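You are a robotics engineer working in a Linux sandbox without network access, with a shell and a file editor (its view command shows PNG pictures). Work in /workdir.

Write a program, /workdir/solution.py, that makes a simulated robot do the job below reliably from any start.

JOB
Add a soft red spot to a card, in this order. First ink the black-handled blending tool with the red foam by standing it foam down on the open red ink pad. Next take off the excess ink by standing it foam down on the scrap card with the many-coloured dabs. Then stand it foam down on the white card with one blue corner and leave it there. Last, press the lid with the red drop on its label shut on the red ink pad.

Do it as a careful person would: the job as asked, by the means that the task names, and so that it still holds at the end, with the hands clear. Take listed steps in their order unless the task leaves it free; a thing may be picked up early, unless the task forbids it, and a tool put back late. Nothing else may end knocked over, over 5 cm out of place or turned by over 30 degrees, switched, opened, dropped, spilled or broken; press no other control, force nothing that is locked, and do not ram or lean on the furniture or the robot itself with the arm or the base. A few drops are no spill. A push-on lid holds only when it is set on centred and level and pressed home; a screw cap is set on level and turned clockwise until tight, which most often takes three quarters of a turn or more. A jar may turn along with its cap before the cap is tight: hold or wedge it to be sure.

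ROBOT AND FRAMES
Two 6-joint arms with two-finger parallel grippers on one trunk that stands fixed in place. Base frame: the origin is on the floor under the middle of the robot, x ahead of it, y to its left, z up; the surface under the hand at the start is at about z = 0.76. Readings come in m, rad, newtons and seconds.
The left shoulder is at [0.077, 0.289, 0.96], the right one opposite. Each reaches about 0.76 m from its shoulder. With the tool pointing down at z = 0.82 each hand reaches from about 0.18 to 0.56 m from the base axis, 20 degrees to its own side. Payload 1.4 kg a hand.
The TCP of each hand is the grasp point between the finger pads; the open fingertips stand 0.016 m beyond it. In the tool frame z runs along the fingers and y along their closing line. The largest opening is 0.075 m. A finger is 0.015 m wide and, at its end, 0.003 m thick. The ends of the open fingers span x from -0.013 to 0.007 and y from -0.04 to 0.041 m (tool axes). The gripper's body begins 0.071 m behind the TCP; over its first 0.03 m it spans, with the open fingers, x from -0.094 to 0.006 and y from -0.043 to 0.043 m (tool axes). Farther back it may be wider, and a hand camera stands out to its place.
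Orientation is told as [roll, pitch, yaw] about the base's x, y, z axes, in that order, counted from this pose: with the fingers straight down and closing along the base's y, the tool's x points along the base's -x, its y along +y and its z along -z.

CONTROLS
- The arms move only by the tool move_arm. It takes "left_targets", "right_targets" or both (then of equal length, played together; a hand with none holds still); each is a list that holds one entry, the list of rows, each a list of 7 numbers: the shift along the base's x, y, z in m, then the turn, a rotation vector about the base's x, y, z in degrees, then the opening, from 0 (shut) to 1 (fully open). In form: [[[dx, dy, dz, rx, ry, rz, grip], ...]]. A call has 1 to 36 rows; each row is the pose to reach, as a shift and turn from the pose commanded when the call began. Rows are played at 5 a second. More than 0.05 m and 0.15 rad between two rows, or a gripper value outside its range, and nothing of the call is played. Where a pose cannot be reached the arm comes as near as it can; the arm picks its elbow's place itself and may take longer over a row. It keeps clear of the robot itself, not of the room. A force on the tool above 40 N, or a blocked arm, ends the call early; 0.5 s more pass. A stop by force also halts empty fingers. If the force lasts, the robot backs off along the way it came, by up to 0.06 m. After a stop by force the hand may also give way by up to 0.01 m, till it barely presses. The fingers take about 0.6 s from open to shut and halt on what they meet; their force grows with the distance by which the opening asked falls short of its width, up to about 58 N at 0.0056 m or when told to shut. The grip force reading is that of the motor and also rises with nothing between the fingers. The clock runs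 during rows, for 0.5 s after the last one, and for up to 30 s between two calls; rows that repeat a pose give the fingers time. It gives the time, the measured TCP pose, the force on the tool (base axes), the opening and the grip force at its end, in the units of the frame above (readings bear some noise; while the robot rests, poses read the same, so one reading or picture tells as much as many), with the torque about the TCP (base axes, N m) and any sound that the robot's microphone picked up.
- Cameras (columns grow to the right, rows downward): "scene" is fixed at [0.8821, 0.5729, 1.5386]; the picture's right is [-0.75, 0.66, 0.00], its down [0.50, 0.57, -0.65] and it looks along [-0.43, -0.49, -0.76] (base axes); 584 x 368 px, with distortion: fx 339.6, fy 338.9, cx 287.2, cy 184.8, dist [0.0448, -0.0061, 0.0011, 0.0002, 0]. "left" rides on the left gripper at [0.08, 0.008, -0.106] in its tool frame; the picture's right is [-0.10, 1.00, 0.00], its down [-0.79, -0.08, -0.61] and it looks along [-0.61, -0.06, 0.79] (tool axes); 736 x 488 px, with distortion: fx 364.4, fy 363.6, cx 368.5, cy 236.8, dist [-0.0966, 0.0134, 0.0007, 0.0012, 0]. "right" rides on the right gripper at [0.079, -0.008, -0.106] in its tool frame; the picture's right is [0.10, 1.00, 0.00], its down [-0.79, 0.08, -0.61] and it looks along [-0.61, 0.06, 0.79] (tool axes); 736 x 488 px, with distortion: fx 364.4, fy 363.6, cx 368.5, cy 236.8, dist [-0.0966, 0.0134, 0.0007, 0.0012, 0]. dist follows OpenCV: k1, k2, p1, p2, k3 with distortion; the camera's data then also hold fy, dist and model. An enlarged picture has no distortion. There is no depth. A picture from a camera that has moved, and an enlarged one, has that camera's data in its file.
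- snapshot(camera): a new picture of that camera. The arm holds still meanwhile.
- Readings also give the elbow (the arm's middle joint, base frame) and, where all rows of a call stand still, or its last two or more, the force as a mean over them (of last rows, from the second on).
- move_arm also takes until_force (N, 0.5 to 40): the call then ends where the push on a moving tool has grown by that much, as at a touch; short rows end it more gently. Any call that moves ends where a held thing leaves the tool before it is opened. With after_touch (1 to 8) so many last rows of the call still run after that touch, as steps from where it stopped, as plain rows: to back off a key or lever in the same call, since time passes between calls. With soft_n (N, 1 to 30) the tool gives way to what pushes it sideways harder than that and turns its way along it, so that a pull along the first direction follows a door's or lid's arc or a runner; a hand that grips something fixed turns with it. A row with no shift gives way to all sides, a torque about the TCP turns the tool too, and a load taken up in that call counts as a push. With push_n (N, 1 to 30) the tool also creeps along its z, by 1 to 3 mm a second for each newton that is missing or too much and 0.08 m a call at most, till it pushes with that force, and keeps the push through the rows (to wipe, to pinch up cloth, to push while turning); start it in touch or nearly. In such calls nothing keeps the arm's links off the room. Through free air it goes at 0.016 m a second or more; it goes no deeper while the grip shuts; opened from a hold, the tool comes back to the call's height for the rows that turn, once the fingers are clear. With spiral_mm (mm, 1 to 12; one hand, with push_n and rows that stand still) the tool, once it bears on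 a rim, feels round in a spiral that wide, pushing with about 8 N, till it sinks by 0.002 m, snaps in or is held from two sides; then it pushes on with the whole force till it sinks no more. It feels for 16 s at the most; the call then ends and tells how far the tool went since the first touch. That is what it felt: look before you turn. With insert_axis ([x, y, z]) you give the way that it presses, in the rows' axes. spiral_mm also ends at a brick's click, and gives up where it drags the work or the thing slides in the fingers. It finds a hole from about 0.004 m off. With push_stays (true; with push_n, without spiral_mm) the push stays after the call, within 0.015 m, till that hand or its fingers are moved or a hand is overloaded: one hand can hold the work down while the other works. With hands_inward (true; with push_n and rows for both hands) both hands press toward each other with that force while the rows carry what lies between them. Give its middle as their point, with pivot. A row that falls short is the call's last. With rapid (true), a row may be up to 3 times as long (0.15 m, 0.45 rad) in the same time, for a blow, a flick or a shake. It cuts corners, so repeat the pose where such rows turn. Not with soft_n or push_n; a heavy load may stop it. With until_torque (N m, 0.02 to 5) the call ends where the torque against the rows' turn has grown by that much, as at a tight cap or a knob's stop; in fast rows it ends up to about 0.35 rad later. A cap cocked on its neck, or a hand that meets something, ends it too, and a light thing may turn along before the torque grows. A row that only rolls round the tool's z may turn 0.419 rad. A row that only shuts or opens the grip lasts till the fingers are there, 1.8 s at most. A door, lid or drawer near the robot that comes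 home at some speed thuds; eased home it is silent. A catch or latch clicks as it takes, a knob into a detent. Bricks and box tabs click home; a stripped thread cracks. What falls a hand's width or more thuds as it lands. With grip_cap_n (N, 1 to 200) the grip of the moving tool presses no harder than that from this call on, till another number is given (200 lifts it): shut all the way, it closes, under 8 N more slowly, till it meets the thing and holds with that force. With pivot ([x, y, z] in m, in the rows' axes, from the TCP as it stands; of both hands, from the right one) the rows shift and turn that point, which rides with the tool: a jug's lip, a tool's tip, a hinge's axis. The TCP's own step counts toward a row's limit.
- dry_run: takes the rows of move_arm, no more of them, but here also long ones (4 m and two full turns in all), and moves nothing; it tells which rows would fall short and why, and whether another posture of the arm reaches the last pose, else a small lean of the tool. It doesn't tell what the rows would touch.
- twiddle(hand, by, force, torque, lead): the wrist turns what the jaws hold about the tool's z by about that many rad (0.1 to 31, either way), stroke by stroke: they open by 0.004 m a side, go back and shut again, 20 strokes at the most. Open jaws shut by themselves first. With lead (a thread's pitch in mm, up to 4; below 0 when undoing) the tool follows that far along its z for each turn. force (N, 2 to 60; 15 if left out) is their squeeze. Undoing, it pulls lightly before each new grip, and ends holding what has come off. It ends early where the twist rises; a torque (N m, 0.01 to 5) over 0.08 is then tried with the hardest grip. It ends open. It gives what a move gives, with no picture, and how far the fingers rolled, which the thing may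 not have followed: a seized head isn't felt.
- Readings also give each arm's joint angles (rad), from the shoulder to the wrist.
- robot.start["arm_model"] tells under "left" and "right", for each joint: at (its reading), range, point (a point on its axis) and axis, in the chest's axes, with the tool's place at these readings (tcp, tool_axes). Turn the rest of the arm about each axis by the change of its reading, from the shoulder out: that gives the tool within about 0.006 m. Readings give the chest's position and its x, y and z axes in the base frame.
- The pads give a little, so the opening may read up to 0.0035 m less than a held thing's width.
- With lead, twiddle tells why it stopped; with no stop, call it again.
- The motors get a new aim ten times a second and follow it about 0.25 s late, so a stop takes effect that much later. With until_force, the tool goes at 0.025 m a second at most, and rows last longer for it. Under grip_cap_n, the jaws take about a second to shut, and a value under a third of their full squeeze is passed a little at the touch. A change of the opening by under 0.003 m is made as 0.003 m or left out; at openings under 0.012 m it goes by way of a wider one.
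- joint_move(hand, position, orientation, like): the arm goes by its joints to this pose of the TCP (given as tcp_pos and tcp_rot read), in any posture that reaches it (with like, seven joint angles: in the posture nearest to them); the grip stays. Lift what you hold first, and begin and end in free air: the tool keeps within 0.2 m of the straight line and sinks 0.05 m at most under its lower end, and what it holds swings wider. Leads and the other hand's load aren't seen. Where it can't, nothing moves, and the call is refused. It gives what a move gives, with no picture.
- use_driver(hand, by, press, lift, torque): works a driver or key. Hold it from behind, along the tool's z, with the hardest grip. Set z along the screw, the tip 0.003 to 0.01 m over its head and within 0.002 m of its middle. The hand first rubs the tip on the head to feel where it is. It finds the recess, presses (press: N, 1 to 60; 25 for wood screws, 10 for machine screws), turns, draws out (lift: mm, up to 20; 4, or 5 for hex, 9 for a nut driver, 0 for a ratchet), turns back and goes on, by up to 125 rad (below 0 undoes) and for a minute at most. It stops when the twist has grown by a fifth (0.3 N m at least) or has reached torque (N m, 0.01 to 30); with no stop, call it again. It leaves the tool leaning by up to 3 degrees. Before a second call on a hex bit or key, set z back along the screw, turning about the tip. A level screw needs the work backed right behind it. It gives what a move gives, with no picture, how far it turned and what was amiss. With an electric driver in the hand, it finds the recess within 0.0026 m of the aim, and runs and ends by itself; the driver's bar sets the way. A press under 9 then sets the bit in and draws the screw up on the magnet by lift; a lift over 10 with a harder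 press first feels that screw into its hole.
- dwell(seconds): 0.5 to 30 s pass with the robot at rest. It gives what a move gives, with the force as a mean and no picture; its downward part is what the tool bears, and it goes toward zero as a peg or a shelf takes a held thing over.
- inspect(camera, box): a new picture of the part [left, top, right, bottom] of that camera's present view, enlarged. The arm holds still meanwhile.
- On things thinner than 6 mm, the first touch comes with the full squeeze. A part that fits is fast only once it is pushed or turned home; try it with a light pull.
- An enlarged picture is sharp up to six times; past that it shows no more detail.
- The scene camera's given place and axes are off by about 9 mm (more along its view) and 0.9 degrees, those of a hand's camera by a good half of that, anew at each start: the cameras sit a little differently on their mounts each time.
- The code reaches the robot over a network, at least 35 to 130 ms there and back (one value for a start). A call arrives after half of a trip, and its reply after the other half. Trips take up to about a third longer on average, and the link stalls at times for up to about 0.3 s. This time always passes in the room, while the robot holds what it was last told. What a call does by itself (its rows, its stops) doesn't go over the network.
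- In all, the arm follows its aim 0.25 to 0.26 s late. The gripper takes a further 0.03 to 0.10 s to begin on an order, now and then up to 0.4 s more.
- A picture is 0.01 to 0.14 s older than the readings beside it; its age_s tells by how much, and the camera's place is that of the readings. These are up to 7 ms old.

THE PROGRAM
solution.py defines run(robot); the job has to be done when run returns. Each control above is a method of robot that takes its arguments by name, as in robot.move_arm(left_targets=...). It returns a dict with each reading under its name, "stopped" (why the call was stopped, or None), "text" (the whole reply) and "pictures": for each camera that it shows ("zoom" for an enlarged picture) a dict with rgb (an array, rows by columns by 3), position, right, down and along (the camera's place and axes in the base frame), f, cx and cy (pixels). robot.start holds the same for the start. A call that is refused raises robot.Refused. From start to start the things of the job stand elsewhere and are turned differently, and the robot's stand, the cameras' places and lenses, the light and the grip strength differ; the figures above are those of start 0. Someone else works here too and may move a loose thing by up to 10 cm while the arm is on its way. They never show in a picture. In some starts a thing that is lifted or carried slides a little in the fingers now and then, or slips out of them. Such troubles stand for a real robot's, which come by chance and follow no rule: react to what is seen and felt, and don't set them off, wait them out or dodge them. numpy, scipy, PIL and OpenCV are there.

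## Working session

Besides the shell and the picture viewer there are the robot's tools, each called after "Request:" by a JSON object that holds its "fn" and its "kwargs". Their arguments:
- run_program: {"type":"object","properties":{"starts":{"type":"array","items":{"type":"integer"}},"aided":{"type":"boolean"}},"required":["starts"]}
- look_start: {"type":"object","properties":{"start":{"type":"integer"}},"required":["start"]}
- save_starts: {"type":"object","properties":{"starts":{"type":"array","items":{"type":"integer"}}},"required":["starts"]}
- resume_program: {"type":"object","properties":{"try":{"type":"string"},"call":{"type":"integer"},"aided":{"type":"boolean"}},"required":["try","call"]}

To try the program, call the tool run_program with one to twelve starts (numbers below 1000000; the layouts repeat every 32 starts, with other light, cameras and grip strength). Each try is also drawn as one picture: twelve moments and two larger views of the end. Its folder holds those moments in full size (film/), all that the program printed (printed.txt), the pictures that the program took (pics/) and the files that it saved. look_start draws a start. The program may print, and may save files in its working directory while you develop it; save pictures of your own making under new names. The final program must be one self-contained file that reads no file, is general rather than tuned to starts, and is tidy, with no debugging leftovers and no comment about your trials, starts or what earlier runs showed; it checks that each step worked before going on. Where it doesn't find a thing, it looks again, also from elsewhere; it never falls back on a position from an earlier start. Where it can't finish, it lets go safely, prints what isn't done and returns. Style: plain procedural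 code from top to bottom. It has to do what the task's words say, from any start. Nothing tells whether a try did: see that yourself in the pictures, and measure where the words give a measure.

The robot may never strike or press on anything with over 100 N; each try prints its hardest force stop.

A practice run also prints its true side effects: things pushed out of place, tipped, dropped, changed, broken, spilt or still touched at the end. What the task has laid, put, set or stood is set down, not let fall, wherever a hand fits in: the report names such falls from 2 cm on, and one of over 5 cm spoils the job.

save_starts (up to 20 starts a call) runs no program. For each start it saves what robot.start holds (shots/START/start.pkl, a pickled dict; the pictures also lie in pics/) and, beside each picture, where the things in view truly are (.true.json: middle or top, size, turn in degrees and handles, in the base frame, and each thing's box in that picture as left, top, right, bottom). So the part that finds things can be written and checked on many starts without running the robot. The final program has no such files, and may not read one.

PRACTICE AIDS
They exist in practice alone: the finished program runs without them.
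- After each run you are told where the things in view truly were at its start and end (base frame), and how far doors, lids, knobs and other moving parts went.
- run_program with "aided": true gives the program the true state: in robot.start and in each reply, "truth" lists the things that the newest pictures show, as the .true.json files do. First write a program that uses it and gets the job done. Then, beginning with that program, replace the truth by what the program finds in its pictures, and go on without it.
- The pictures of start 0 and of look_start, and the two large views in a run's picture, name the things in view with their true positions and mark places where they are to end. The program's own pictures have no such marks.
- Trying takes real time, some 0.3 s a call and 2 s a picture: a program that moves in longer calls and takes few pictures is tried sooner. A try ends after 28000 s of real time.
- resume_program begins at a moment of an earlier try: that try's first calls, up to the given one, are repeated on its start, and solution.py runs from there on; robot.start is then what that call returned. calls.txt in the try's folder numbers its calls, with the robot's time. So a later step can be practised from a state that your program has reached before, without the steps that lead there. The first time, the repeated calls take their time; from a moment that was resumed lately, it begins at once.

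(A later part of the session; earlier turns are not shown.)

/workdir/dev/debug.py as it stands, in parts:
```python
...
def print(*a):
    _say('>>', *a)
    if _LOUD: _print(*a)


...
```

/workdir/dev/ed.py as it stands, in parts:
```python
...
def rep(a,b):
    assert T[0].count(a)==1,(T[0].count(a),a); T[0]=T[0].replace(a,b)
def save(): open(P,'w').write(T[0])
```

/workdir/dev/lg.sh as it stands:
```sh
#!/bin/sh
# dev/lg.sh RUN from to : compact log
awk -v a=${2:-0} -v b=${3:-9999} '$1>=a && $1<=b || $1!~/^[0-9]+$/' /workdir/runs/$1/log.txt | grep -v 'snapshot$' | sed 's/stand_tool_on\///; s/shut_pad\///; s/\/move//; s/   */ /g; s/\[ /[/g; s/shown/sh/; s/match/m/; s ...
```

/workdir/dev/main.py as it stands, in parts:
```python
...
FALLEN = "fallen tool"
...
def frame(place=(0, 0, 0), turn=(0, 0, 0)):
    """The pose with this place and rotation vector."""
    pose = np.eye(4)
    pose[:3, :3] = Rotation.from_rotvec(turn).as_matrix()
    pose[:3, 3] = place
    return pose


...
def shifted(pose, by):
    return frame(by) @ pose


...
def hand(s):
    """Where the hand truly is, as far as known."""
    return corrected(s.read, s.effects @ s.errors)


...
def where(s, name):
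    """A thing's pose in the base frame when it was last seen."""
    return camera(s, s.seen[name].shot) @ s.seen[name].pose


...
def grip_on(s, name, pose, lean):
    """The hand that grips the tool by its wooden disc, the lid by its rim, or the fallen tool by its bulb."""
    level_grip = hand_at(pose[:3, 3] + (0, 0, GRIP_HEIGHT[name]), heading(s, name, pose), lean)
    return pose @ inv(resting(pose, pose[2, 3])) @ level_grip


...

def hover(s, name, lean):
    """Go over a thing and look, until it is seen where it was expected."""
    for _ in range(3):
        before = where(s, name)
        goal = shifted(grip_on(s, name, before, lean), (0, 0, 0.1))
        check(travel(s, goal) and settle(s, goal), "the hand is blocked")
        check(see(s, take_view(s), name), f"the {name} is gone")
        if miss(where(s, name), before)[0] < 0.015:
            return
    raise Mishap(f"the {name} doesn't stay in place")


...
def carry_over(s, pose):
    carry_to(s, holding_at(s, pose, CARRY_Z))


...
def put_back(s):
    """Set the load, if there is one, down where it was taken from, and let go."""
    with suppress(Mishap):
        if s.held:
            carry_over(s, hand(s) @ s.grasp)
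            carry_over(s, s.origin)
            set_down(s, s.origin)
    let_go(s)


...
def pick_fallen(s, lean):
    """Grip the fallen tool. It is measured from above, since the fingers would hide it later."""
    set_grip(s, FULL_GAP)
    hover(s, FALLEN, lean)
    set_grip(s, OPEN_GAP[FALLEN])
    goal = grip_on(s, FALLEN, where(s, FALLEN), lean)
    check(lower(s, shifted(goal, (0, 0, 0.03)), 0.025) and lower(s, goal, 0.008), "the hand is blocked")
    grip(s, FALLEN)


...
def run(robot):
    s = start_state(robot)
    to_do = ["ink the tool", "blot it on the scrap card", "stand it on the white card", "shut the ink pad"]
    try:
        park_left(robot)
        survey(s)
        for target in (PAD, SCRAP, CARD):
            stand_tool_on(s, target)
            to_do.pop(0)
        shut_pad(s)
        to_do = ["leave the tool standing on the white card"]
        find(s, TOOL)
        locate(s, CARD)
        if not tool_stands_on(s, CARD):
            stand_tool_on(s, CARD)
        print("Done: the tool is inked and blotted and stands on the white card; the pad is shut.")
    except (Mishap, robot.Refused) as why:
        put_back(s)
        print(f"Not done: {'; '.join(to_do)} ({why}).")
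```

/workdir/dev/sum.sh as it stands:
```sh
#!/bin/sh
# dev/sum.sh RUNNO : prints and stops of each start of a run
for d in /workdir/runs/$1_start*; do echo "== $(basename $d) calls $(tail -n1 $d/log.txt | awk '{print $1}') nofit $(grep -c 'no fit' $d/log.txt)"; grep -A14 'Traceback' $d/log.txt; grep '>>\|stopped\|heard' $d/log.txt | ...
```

View /tmp/m.png

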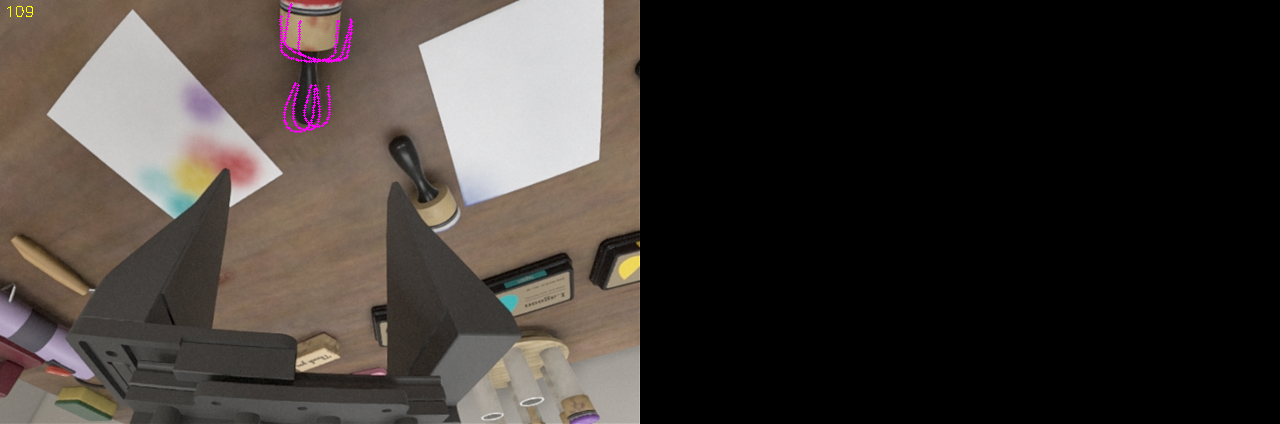

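```bash
cd /workdir; sh dev/lg.sh 025_start6 85 140 | cut -c1-220 | head -90
```

```text
 85 locate/find/travel t91 tip [334.8 -414.1 220.8] d [-118.2 -76.2 111. ] F [-1. -0. -3.] gap 74.8 0N 
 86 no fit tool [451.5 -342.9 46.3]
 86 no fit tool [380. -306.5 0. ]
 86 no fit tool [362.5 -313.5 15.5]
 87 locate/find/travel t93 tip [393.5 -271.4 222.6] d [61.9 152.8 -1.9] F [-3. -1. -1.] gap 74.8 0N 
 88 no fit tool [451.5 -342.9 46.3]
 89 locate/find/travel t94 tip [423.4 -429.9 198.1] d [25.3 -166.4 -23.6] F [-3. 2. -2.] gap 74.8 0N 
 90 no fit tool [451.5 -342.9 46.3]
 90 no fit tool [709. -306.5 0. ]
 90 no fit tool [628.5 -145.5 0. ]
 90 no fit tool [681. -142. 0.]
 90 no fit tool [677.5 -313.5 15.5]
 90 no fit tool [653. -163. 15.5]
 90 no fit tool [611. -163. 15.5]
 91 locate/find/travel t97 tip [272.8 -275.6 235.6] d [-145.2 158.4 33.4] F [3. -1. 2.] gap 74.8 0N 
 92 no fit tool [451.5 -342.9 46.3]
 92 no fit tool [352. -289. 0.]
 92 no fit tool [513. -296. 15.5]
 92 no fit tool [345. -289. 15.5]
 93 locate/find/travel t99 tip [327.1 -130.7 220.3] d [55.8 155. -15.6] F [-3. -3. -2.] gap 74.8 0N 
 94 no fit tool [451.5 -342.9 46.3]
 94 no fit tool [709. -261. 0.]
 94 no fit tool [481.5 -320.5 0. ]
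 94 no fit tool [597. -30. 0.]
 94 no fit tool [698.5 -285.5 15.5]
 94 no fit tool [471. -317. 15.5]
 94 no fit tool [681. -352. 15.5]
 95 locate/find/travel t102 tip [244.8 -461.3 200.7] d [-84.3 -350.3 -20.2] F [-1. 1. -1.] gap 74.8 0N 
 96 no fit tool [451.5 -342.9 46.3]
 96 no fit tool [205. -604. 0.]
 96 no fit tool [362.5 -320.5 0. ]
 96 no fit tool [201.5 -597. 15.5]
 96 no fit tool [628.5 -257.5 15.5]
 96 no fit tool [579.5 -170. 15.5]
 97 locate/find/travel t105 tip [218.1 -217.2 200.6] d [-22.3 263.9 -0.6] F [-2. -1. -1.] gap 74.8 0N 
 98 no fit tool [451.5 -342.9 46.3]
 98 no fit tool [194.5 -432.5 0. ]
 98 no fit tool [194.5 -436. 15.5]
 99 locate/find/travel t107 tip [422.8 -63. 198.5] d [190.5 152.3 -1.8] F [3. 4. 3.] gap 74.8 0N 
100 no fit tool [451.5 -342.9 46.3]
100 no fit tool [716. -149. 0.]
100 no fit tool [726.5 -278.5 0. ]
100 no fit tool [604. -23. 0.]
100 no fit tool [688. -145.5 15.5]
100 no fit tool [698.5 -268. 15.5]
100 no fit tool [583. -30. 15.5]
101 locate_tool/stand_up/find/set_grip t109 tip [422.9 -61.9 198.3] d [0 0 0] F [0. -1. -0.] gap 74.8 0N 
102 stand_up/find/travel t112 tip [326.8 -406.4 218.8] d [-88.6 -354.1 23.2] F [-2. 2. -2.] gap 74.8 0N 
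103 no fit fallen tool [451.5 -342.9 46.3]
103 fallen tool [535.6 -352.2 -15.7] yaw -32.0 tilt 2.2 sh 1.00 m 0.89 | true [500. -341. 13.] y25.0 t99
105 locate_tool/stand_up/pick_fallen/set_grip t113 tip [326.8 -406.4 218.9] d [0 0 0] F [-2. 2. -2.] gap 74.8 0N 
106 pick_fallen/hover/travel t115 tip [553. -356.5 122.2] d [211.1 54.4 -102.7] F [-9. -0. -2.] gap 74.8 0N 
107 pick_fallen/hover/settle t117 tip [515.9 -349.7 80.9] d [-16.3 4.2 -34.8] F [8. -2. -1.] gap 74.8 0N 
108 pick_fallen/hover/settle t118 tip [533.1 -351.8 84.3] d [18. -2.2 6.4] F [6. -2. -1.] gap 74.8 0N 
109 no fit fallen tool [535.6 -352.2 -15.7]
109 no fit fallen tool [527.9 -356. 0. ]
109 no fit fallen tool [520.8 -356.1 15.5]
109 >> Trying again: the fallen tool is gone.
110 put_back/let_go/rise t119 tip [536.5 -352.1 127. ] d [0. 0. 31.7] F [-7. 0. -2.] gap 74.8 0N 
111 no fit tool [535.6 -352.2 -15.7]
111 no fit tool [492. -338. 0.]
112 locate_tool/locate/find/set_grip t121 tip [536.5 -352. 127. ] d [0 0 0] F [-6. 1. -1.] gap 74.8 0N 
113 locate/find/travel t123 tip [399.7 -268. 211. ] d [-141.8 90.9 91.9] F [3. -0. 1.] gap 74.8 0N 
114 no fit tool [535.6 -352.2 -15.7]
114 no fit tool [677.5 -278.5 15.5]
114 no fit tool [681. -320.5 15.5]
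115 locate/find/travel t125 tip [418.2 -427.8 200.5] d [18.7 -170.2 -12.2] F [-2. 0. -0.] gap 74.8 0N 
116 no fit tool [535.6 -352.2 -15.7]
116 no fit tool [688. -306.5 0. ]
116 no fit tool [684.5 -404.5 0. ]
116 no fit tool [674. -404.5 15.5]
116 no fit tool [677.5 -313.5 15.5]
116 no fit tool [660. -257.5 15.5]
117 locate/find/travel t126 tip [333.1 -422.4 216.4] d [-83.2 6.9 20.7] F [1. 0. -0.] gap 74.8 0N 
118 no fit tool [535.6 -352.2 -15.7]
118 no fit tool [621.5 -142. 0. ]
118 no fit tool [688. -243.5 0. ]
118 no fit tool [369.5 -310. 0. ]
118 no fit tool [653. -156. 15.5]
118 no fit tool [604. -156. 15.5]
118 no fit tool [660. -247. 15.5]
119 locate/find/travel t129 tip [329.9 -130.9 227.2] d [-1.1 301.2 3.8] F [-6. -4. -4.] gap 74.8 0N 
120 no fit tool [535.6 -352.2 -15.7]
120 no fit tool [485. -324. 0.]
120 no fit tool [709. -261. 0.]
120 no fit tool [684.5 -348.5 0. ]
120 no fit tool [705.5 -285.5 15.5]
120 no fit tool [688. -257.5 15.5]
120 no fit tool [467.5 -313.5 15.5]
121 locate/find/travel t131 tip [274.6 -266.8 229.2] d [-58.4 -139.6 2.5] F [2. 1. 1.] gap 74.8 0N 
```

```bash
cd /workdir; cat dev/mki.sh; cat dev/ed.py; grep -n "INJ\|SEED" solution.py | head; cat dev/inject.py 2>/dev/null | head -70
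```

```text
#!/bin/sh
# dev/mki.sh SEED TOOLDROPS LIDDROPS MOVES
cd /workdir; (cat dev/main.py dev/inject.py; echo "_SEED, _DROPS, _MOVES = $1, {TOOL: $2, LID: $3}, $4"; cat dev/debug.py) > solution.py; python3 -c "import solution"
"helpers to edit main.py"
P='/workdir/dev/main.py'; T=[open(P).read()]
def between(a,b,new):
    t=T[0]; i=t.index(a); j=t.index(b,i) if b else len(t); T[0]=t[:i]+new+t[j:]
def rep(a,b):
    assert T[0].count(a)==1,(T[0].count(a),a); T[0]=T[0].replace(a,b)
def save(): open(P,'w').write(T[0])
944:        _RNG[0] = np.random.default_rng(int(abs(s.robot.start['right_tcp_pos'][0]) * 1e6) + _SEED)
956:                _say('>> INJECT move', who, by * 1000)
969:            _say('>> INJECT drop', s.held)
971:_SEED, _DROPS, _MOVES = 5, {TOOL: 1, LID: 0}, 0


# ================================================================ development: made-up mishaps
_RNG, _PLAN, _CARRY = [None], {}, [None, 0]
_transfer0, _play0 = transfer, play
def transfer(s, name, target):
    if _RNG[0] is None:
        _RNG[0] = np.random.default_rng(int(abs(s.robot.start['right_tcp_pos'][0]) * 1e6) + _SEED)
    rng, key = _RNG[0], (name, target)
    _PLAN[key] = _PLAN.get(key, 0) + 1
    _CARRY[:] = [None, 0]
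    if _PLAN[key] <= _DROPS.get(name, 0):
        _CARRY[:] = [rng.uniform(0.1, 0.28) if name == LID else rng.uniform(0.02, 0.2 if target != PAD else 0.14), 0]
    if _PLAN[key] == 1 and _MOVES:
        for who in (name, target):
            if rng.random() < _MOVES:
                a = rng.uniform(0, 7); by = rng.uniform(0.05, 0.1) * np.array([np.cos(a), np.sin(a), 0])
                for sight in {id(x): x for x in [s.seen[who]] + [x for x in s.sights if x.name == who]}.values():
                    cam = camera(s, sight.shot); sight.pose = inv(cam) @ shifted(cam @ sight.pose, by)
                _say('>> INJECT move', who, by * 1000)
    return _transfer0(s, name, target)


def play(s, rows, **options):
    if s.held and _CARRY[0] is not None and not options:
        way = np.cumsum(norm(np.diff(np.vstack([[0, 0, 0], np.array(rows)[:, :3]]), axis=0), axis=1)) + _CARRY[1]
        _CARRY[1] = way[-1]
        if way[-1] > _CARRY[0]:
            k = int(np.argmax(way > _CARRY[0])); _CARRY[0] = None
            rows = [list(r) for r in (rows + rows[-1:] * 3)[:k + 3]]
            rows[k][6] = rows[k + 1][6] = min(1, (s.gap + 0.008) / FULL_GAP)
            rows = rows + [rows[-1]] * 6
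            _say('>> INJECT drop', s.held)
    return _play0(s, rows, **options)
```

```bash
cd /workdir; export OMP_NUM_THREADS=1; PYTHONPATH=dev python3 - <<'E'
from ed import *
rep('''def hover(s, name, lean):
    """Go over a thing and look, until it is seen where it was expected."""
    for _ in range(3):
        before = where(s, name)
        goal = shifted(grip_on(s, name, before, lean), (0, 0, 0.1))
''','''def hover(s, name, lean, along=0):
    """Go over a thing, or over a point along it, and look, until it is seen where it was expected."""
    for _ in range(3):
        before = where(s, name)
        goal = shifted(grip_on(s, name, before @ frame((along, 0, 0)), lean), (0, 0, 0.1))
''')
rep("    hover(s, FALLEN, lean)\n","    hover(s, FALLEN, lean, along=-0.03)\n")
rep('''    with suppress(Mishap):
        if s.held:
            carry_over(s, hand(s) @ s.grasp)''','''    with suppress(Mishap, s.robot.Refused):
        if s.held:
            carry_over(s, hand(s) @ s.grasp)''')
rep('''    except (Mishap, robot.Refused) as why:
        put_back(s)
        print(f"Not done: {'; '.join(to_do)} ({why}).")''','''    except Exception as why:
        print(f"Not done: {'; '.join(to_do)} ({why}).")
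        with suppress(robot.Refused):
            put_back(s)''')
save()
E
sh dev/mki.sh 5 1 0 0; tail -5 dev/main.py; grep -n "def hover" -A3 dev/debug.py | head
```

```text
        print("Done: the tool is inked and blotted and stands on the white card; the pad is shut.")
    except Exception as why:
        print(f"Not done: {'; '.join(to_do)} ({why}).")
        with suppress(robot.Refused):
            put_back(s)
```

Request:
{"fn": "run_program", "kwargs": {"starts": [6,3], "aided": true}}

```text
start 6: the program ran to its end; ended at 480 s after 387 calls; force stops 0; side effects: none; picture: runs/026_start6/film.png
truly, at the start (base frame, m): blending tool for red ink middle [0.438, -0.363, 0.802], turned 10.0 degrees; red ink pad middle [0.386, -0.246, 0.768], turned -98.0 degrees; scrap card with trial dabs middle [0.5, -0.46, 0.761], its own corners [[0.423, -0.416, 0.76], [0.438, -0.523, 0.76], [0.577, -0.504, 0.76], [0.562, -0.397, 0.76]], 100% lying open; white card with a blue corner middle [0.589, -0.223, 0.761], its own corners [[0.52, -0.169, 0.76], [0.519, -0.277, 0.76], [0.659, -0.278, 0.76], [0.659, -0.17, 0.76]], 100% lying open; red ink pad lid middle [0.42, -0.06, 0.767], turned -90.0 degrees; red foam pad middle [0.438, -0.363, 0.763], turned 10.0 degrees; blue ink pad middle [0.595, -0.092, 0.768], turned -59.0 degrees; ink roller middle [0.567, -0.67, 0.767], turned -90.0 degrees; cream card middle [0.57, 0.265, 0.761], its own corners [[0.502, 0.321, 0.76], [0.498, 0.213, 0.76], [0.638, 0.209, 0.76], [0.642, 0.317, 0.76]], 100% lying open
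truly, at the end (base frame, m): blending tool for red ink middle [0.592, -0.217, 0.803], turned 88.0 degrees; red ink pad middle [0.397, -0.243, 0.768], turned -98.0 degrees; scrap card with trial dabs middle [0.498, -0.459, 0.761], its own corners [[0.422, -0.415, 0.76], [0.437, -0.522, 0.76], [0.575, -0.503, 0.76], [0.56, -0.396, 0.76]], 100% lying open; white card with a blue corner middle [0.59, -0.219, 0.76], its own corners [[0.523, -0.162, 0.76], [0.518, -0.27, 0.76], [0.657, -0.277, 0.76], [0.663, -0.169, 0.76]], 100% lying open; red ink pad lid middle [0.397, -0.243, 0.772], turned -99.0 degrees; red foam pad middle [0.592, -0.217, 0.764], turned 88.0 degrees; blending tool for blue ink middle [0.603, -0.306, 0.773], turned -84.0 degrees; blue foam pad middle [0.642, -0.301, 0.779], turned -84.0 degrees; blue ink pad middle [0.595, -0.092, 0.768], turned -59.0 degrees; stamping platform lid middle [0.578, 0.48, 0.773], turned to -0.5 degrees (shut 0.0, open 171.0); stamping platform middle [0.581, 0.48, 0.769], turned -90.0 degrees; cream card middle [0.57, 0.265, 0.761], its own corners [[0.502, 0.321, 0.76], [0.498, 0.213, 0.76], [0.638, 0.209, 0.76], [0.642, 0.317, 0.76]], 100% lying open; blue ink pad lid middle [0.684, -0.049, 0.767], turned -64.0 degrees
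truly, parts that move: stamping platform lid turns from 0 (shut) to 171 (open) degrees: -0.5 at the start, -0.5 to -0.5 on the way, -0.5 at the end; rubber roller turns from 0 (shut) to 360 (open) degrees: 1.8 at the start, 1.8 to 1.8 on the way, 1.8 at the end; heat tool switch turns from -12 (shut) to 12 (open) degrees: -12 at the start, -12 to -12 on the way, -12 at the end

start 3: the program ran to its end; ended at 628 s after 468 calls; force stops 0; side effects: none; picture: runs/026_start3/film.png
truly, at the start (base frame, m): blending tool for red ink middle [0.4, -0.319, 0.802], turned 118.0 degrees; red ink pad middle [0.446, -0.186, 0.768], turned 162.0 degrees; scrap card with trial dabs middle [0.5, -0.46, 0.761], its own corners [[0.423, -0.416, 0.76], [0.438, -0.523, 0.76], [0.577, -0.504, 0.76], [0.562, -0.397, 0.76]], 100% lying open; white card with a blue corner middle [0.589, -0.224, 0.761], its own corners [[0.519, -0.169, 0.76], [0.519, -0.277, 0.76], [0.659, -0.278, 0.76], [0.659, -0.17, 0.76]], 100% lying open; red foam pad middle [0.4, -0.319, 0.763], turned 118.0 degrees; red ink pad lid middle [0.42, -0.06, 0.767], turned -90.0 degrees; blending tool for blue ink middle [0.603, -0.306, 0.773], turned -84.0 degrees; blue ink pad middle [0.595, -0.092, 0.768], turned -59.0 degrees; blue foam pad middle [0.641, -0.301, 0.779], turned -84.0 degrees; blue ink pad lid middle [0.684, -0.049, 0.767], turned -64.0 degrees; cream card middle [0.57, 0.265, 0.761], its own corners [[0.502, 0.321, 0.76], [0.498, 0.213, 0.76], [0.638, 0.208, 0.76], [0.642, 0.316, 0.76]], 100% lying open
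truly, at the end (base frame, m): blending tool for red ink middle [0.593, -0.221, 0.803], turned 12.0 degrees; red ink pad middle [0.45, -0.187, 0.768], turned 162.0 degrees; scrap card with trial dabs middle [0.501, -0.46, 0.761], its own corners [[0.424, -0.417, 0.76], [0.439, -0.523, 0.76], [0.578, -0.503, 0.76], [0.562, -0.396, 0.76]], 100% lying open; white card with a blue corner middle [0.589, -0.223, 0.76], its own corners [[0.52, -0.169, 0.76], [0.519, -0.277, 0.76], [0.659, -0.278, 0.76], [0.659, -0.17, 0.76]], 100% lying open; red ink pad lid middle [0.45, -0.187, 0.772], turned 163.0 degrees; red foam pad middle [0.593, -0.221, 0.764], turned 12.0 degrees; blending tool for blue ink middle [0.603, -0.311, 0.773], turned -84.0 degrees; blue foam pad middle [0.642, -0.308, 0.779], turned -84.0 degrees; blue ink pad middle [0.595, -0.092, 0.768], turned -59.0 degrees; stamping platform lid middle [0.578, 0.48, 0.773], turned to -0.5 degrees (shut 0.0, open 171.0); stamping platform middle [0.581, 0.48, 0.769], turned -90.0 degrees; cream card middle [0.57, 0.265, 0.761], its own corners [[0.502, 0.321, 0.76], [0.498, 0.213, 0.76], [0.638, 0.208, 0.76], [0.642, 0.316, 0.76]], 100% lying open; blue ink pad lid middle [0.684, -0.049, 0.767], turned -64.0 degrees
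truly, parts that move: stamping platform lid turns from 0 (shut) to 171 (open) degrees: -0.5 at the start, -0.5 to -0.5 on the way, -0.5 at the end; rubber roller turns from 0 (shut) to 360 (open) degrees: 1.8 at the start, 1.8 to 1.8 on the way, 1.8 at the end; heat tool switch turns from -12 (shut) to 12 (open) degrees: -12 at the start, -12 to -12 on the way, -12 at the end
```

```bash
cd /workdir; export OMP_NUM_THREADS=1; for d in runs/026_*; do echo $d; cat $d/printed.txt | cut -c1-200 | head -20; done; sh dev/sum.sh 026 | cut -c1-220 | head -40; awk 'length>120' dev/main.py | head; wc -l dev/main.py
```

```text
runs/026_start3
runs/026_start6
== 026_start3 calls 468 nofit 183
 27 >> INJECT drop red blending tool
 28 >> Trying again: the red blending tool slipped out of the fingers.
163 >> INJECT drop red blending tool
164 transfer/transfer/glance_at/move t214 tip [ 485.4 -317.5 52.3] d [ 24.8 -135.1 0.1] F [ 0. 0. -0.] gap 0.0 42N stopped in row 13 (right hand): the held thing left the tool
164 >> Trying again: the red blending tool slipped out of the fingers.
297 >> INJECT drop red blending tool
298 >> Trying again: the red blending tool slipped out of the fingers.
459 press_lid/push t615 tip [ 450.8 -184.2 16.7] d [0 0 0] F [-1. -0. 15.] gap 20.1 0N push15 heard=snap
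468 >> Done: the tool is inked and blotted and stands on the white card; the pad is shut.
== 026_start6 calls 387 nofit 98
 27 >> INJECT drop red blending tool
 28 >> Trying again: the red blending tool slipped out of the fingers.
 79 >> INJECT drop red blending tool
 80 >> Trying again: the red blending tool slipped out of the fingers.
211 >> INJECT drop red blending tool
212 >> Trying again: the red blending tool slipped out of the fingers.
378 press_lid/push t467 tip [ 396. -236.1 14. ] d [0 0 0] F [-5. 1. 25.] gap 20.4 1N push24 heard=snap
387 >> Done: the tool is inked and blotted and stands on the white card; the pad is shut.
937 dev/main.py
```

View /workdir/runs/026_start6/film.png

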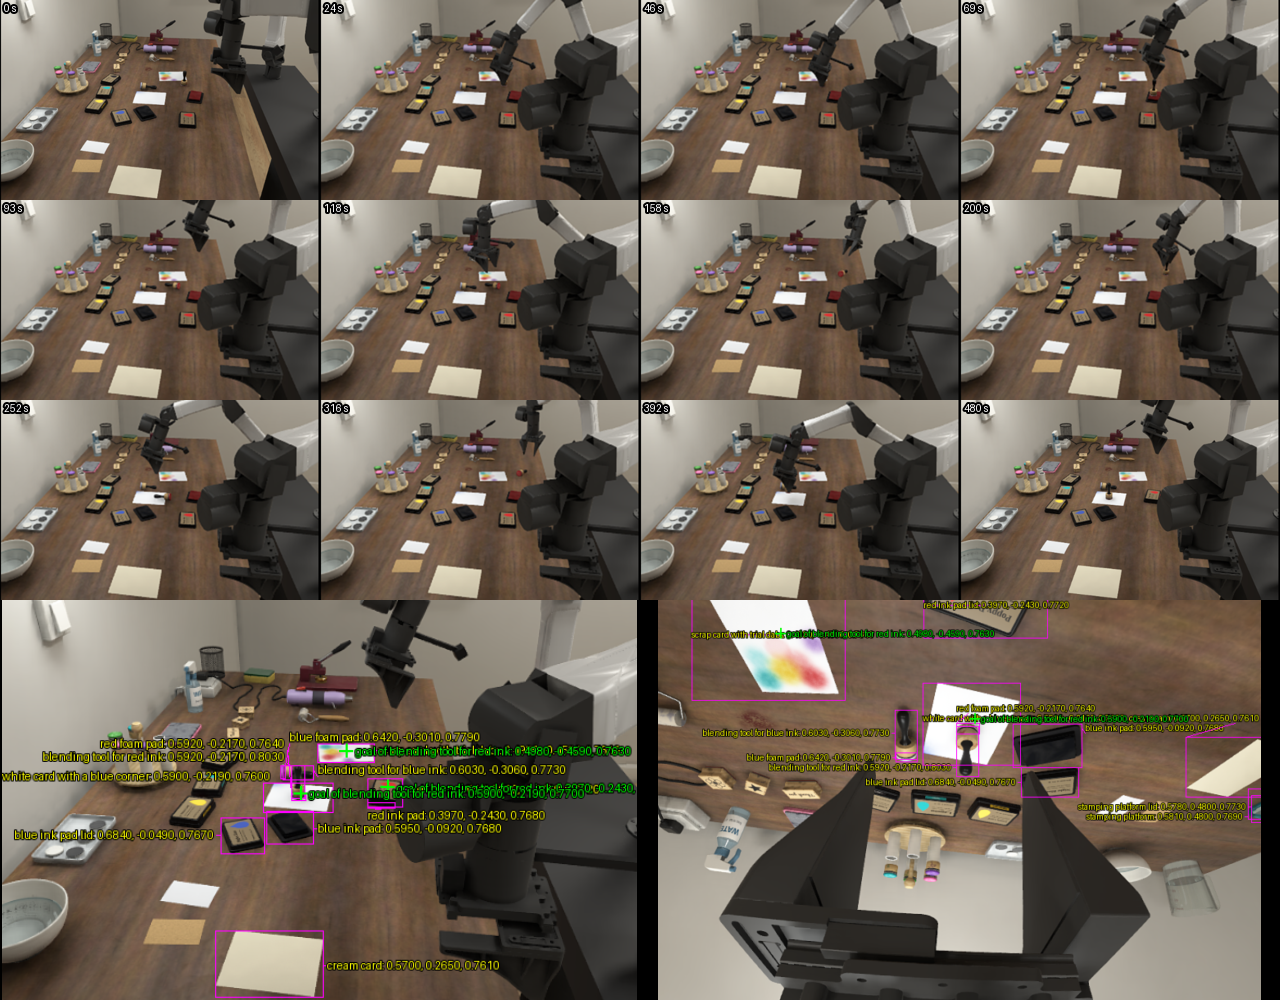

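```bash
cd /workdir; grep -o "^def [a-z_]*" dev/main.py | sort | uniq -d; cp dev/main.py dev/main_v5.py; cp dev/main.py solution.py; python3 -c "import solution"; python3 -m pyflakes solution.py 2>&1 | head; grep -n "open(\|pickle\|truth\|print(" solution.py; python3 - <<'E'
import ast,re
src=open('/workdir/solution.py').read(); t=ast.parse(src)
names=[n.name for n in t.body if isinstance(n,ast.FunctionDef)]+[x.id for n in t.body if isinstance(n,ast.Assign) for tt in n.targets for x in ast.walk(tt) if isinstance(x,ast.Name)]
print('unused:',[n for n in names if len(re.findall(r'\b'+n+r'\b',src))<2])
E
```

```text
python3.13: No module named pyflakes
806:        print(f"Trying again: {mishap}.")
862:            print(f"Trying again: {mishap}.")
933:        print("Done: the tool is inked and blotted and stands on the white card; the pad is shut.")
935:        print(f"Not done: {'; '.join(to_do)} ({why}).")
unused: ['run']
```

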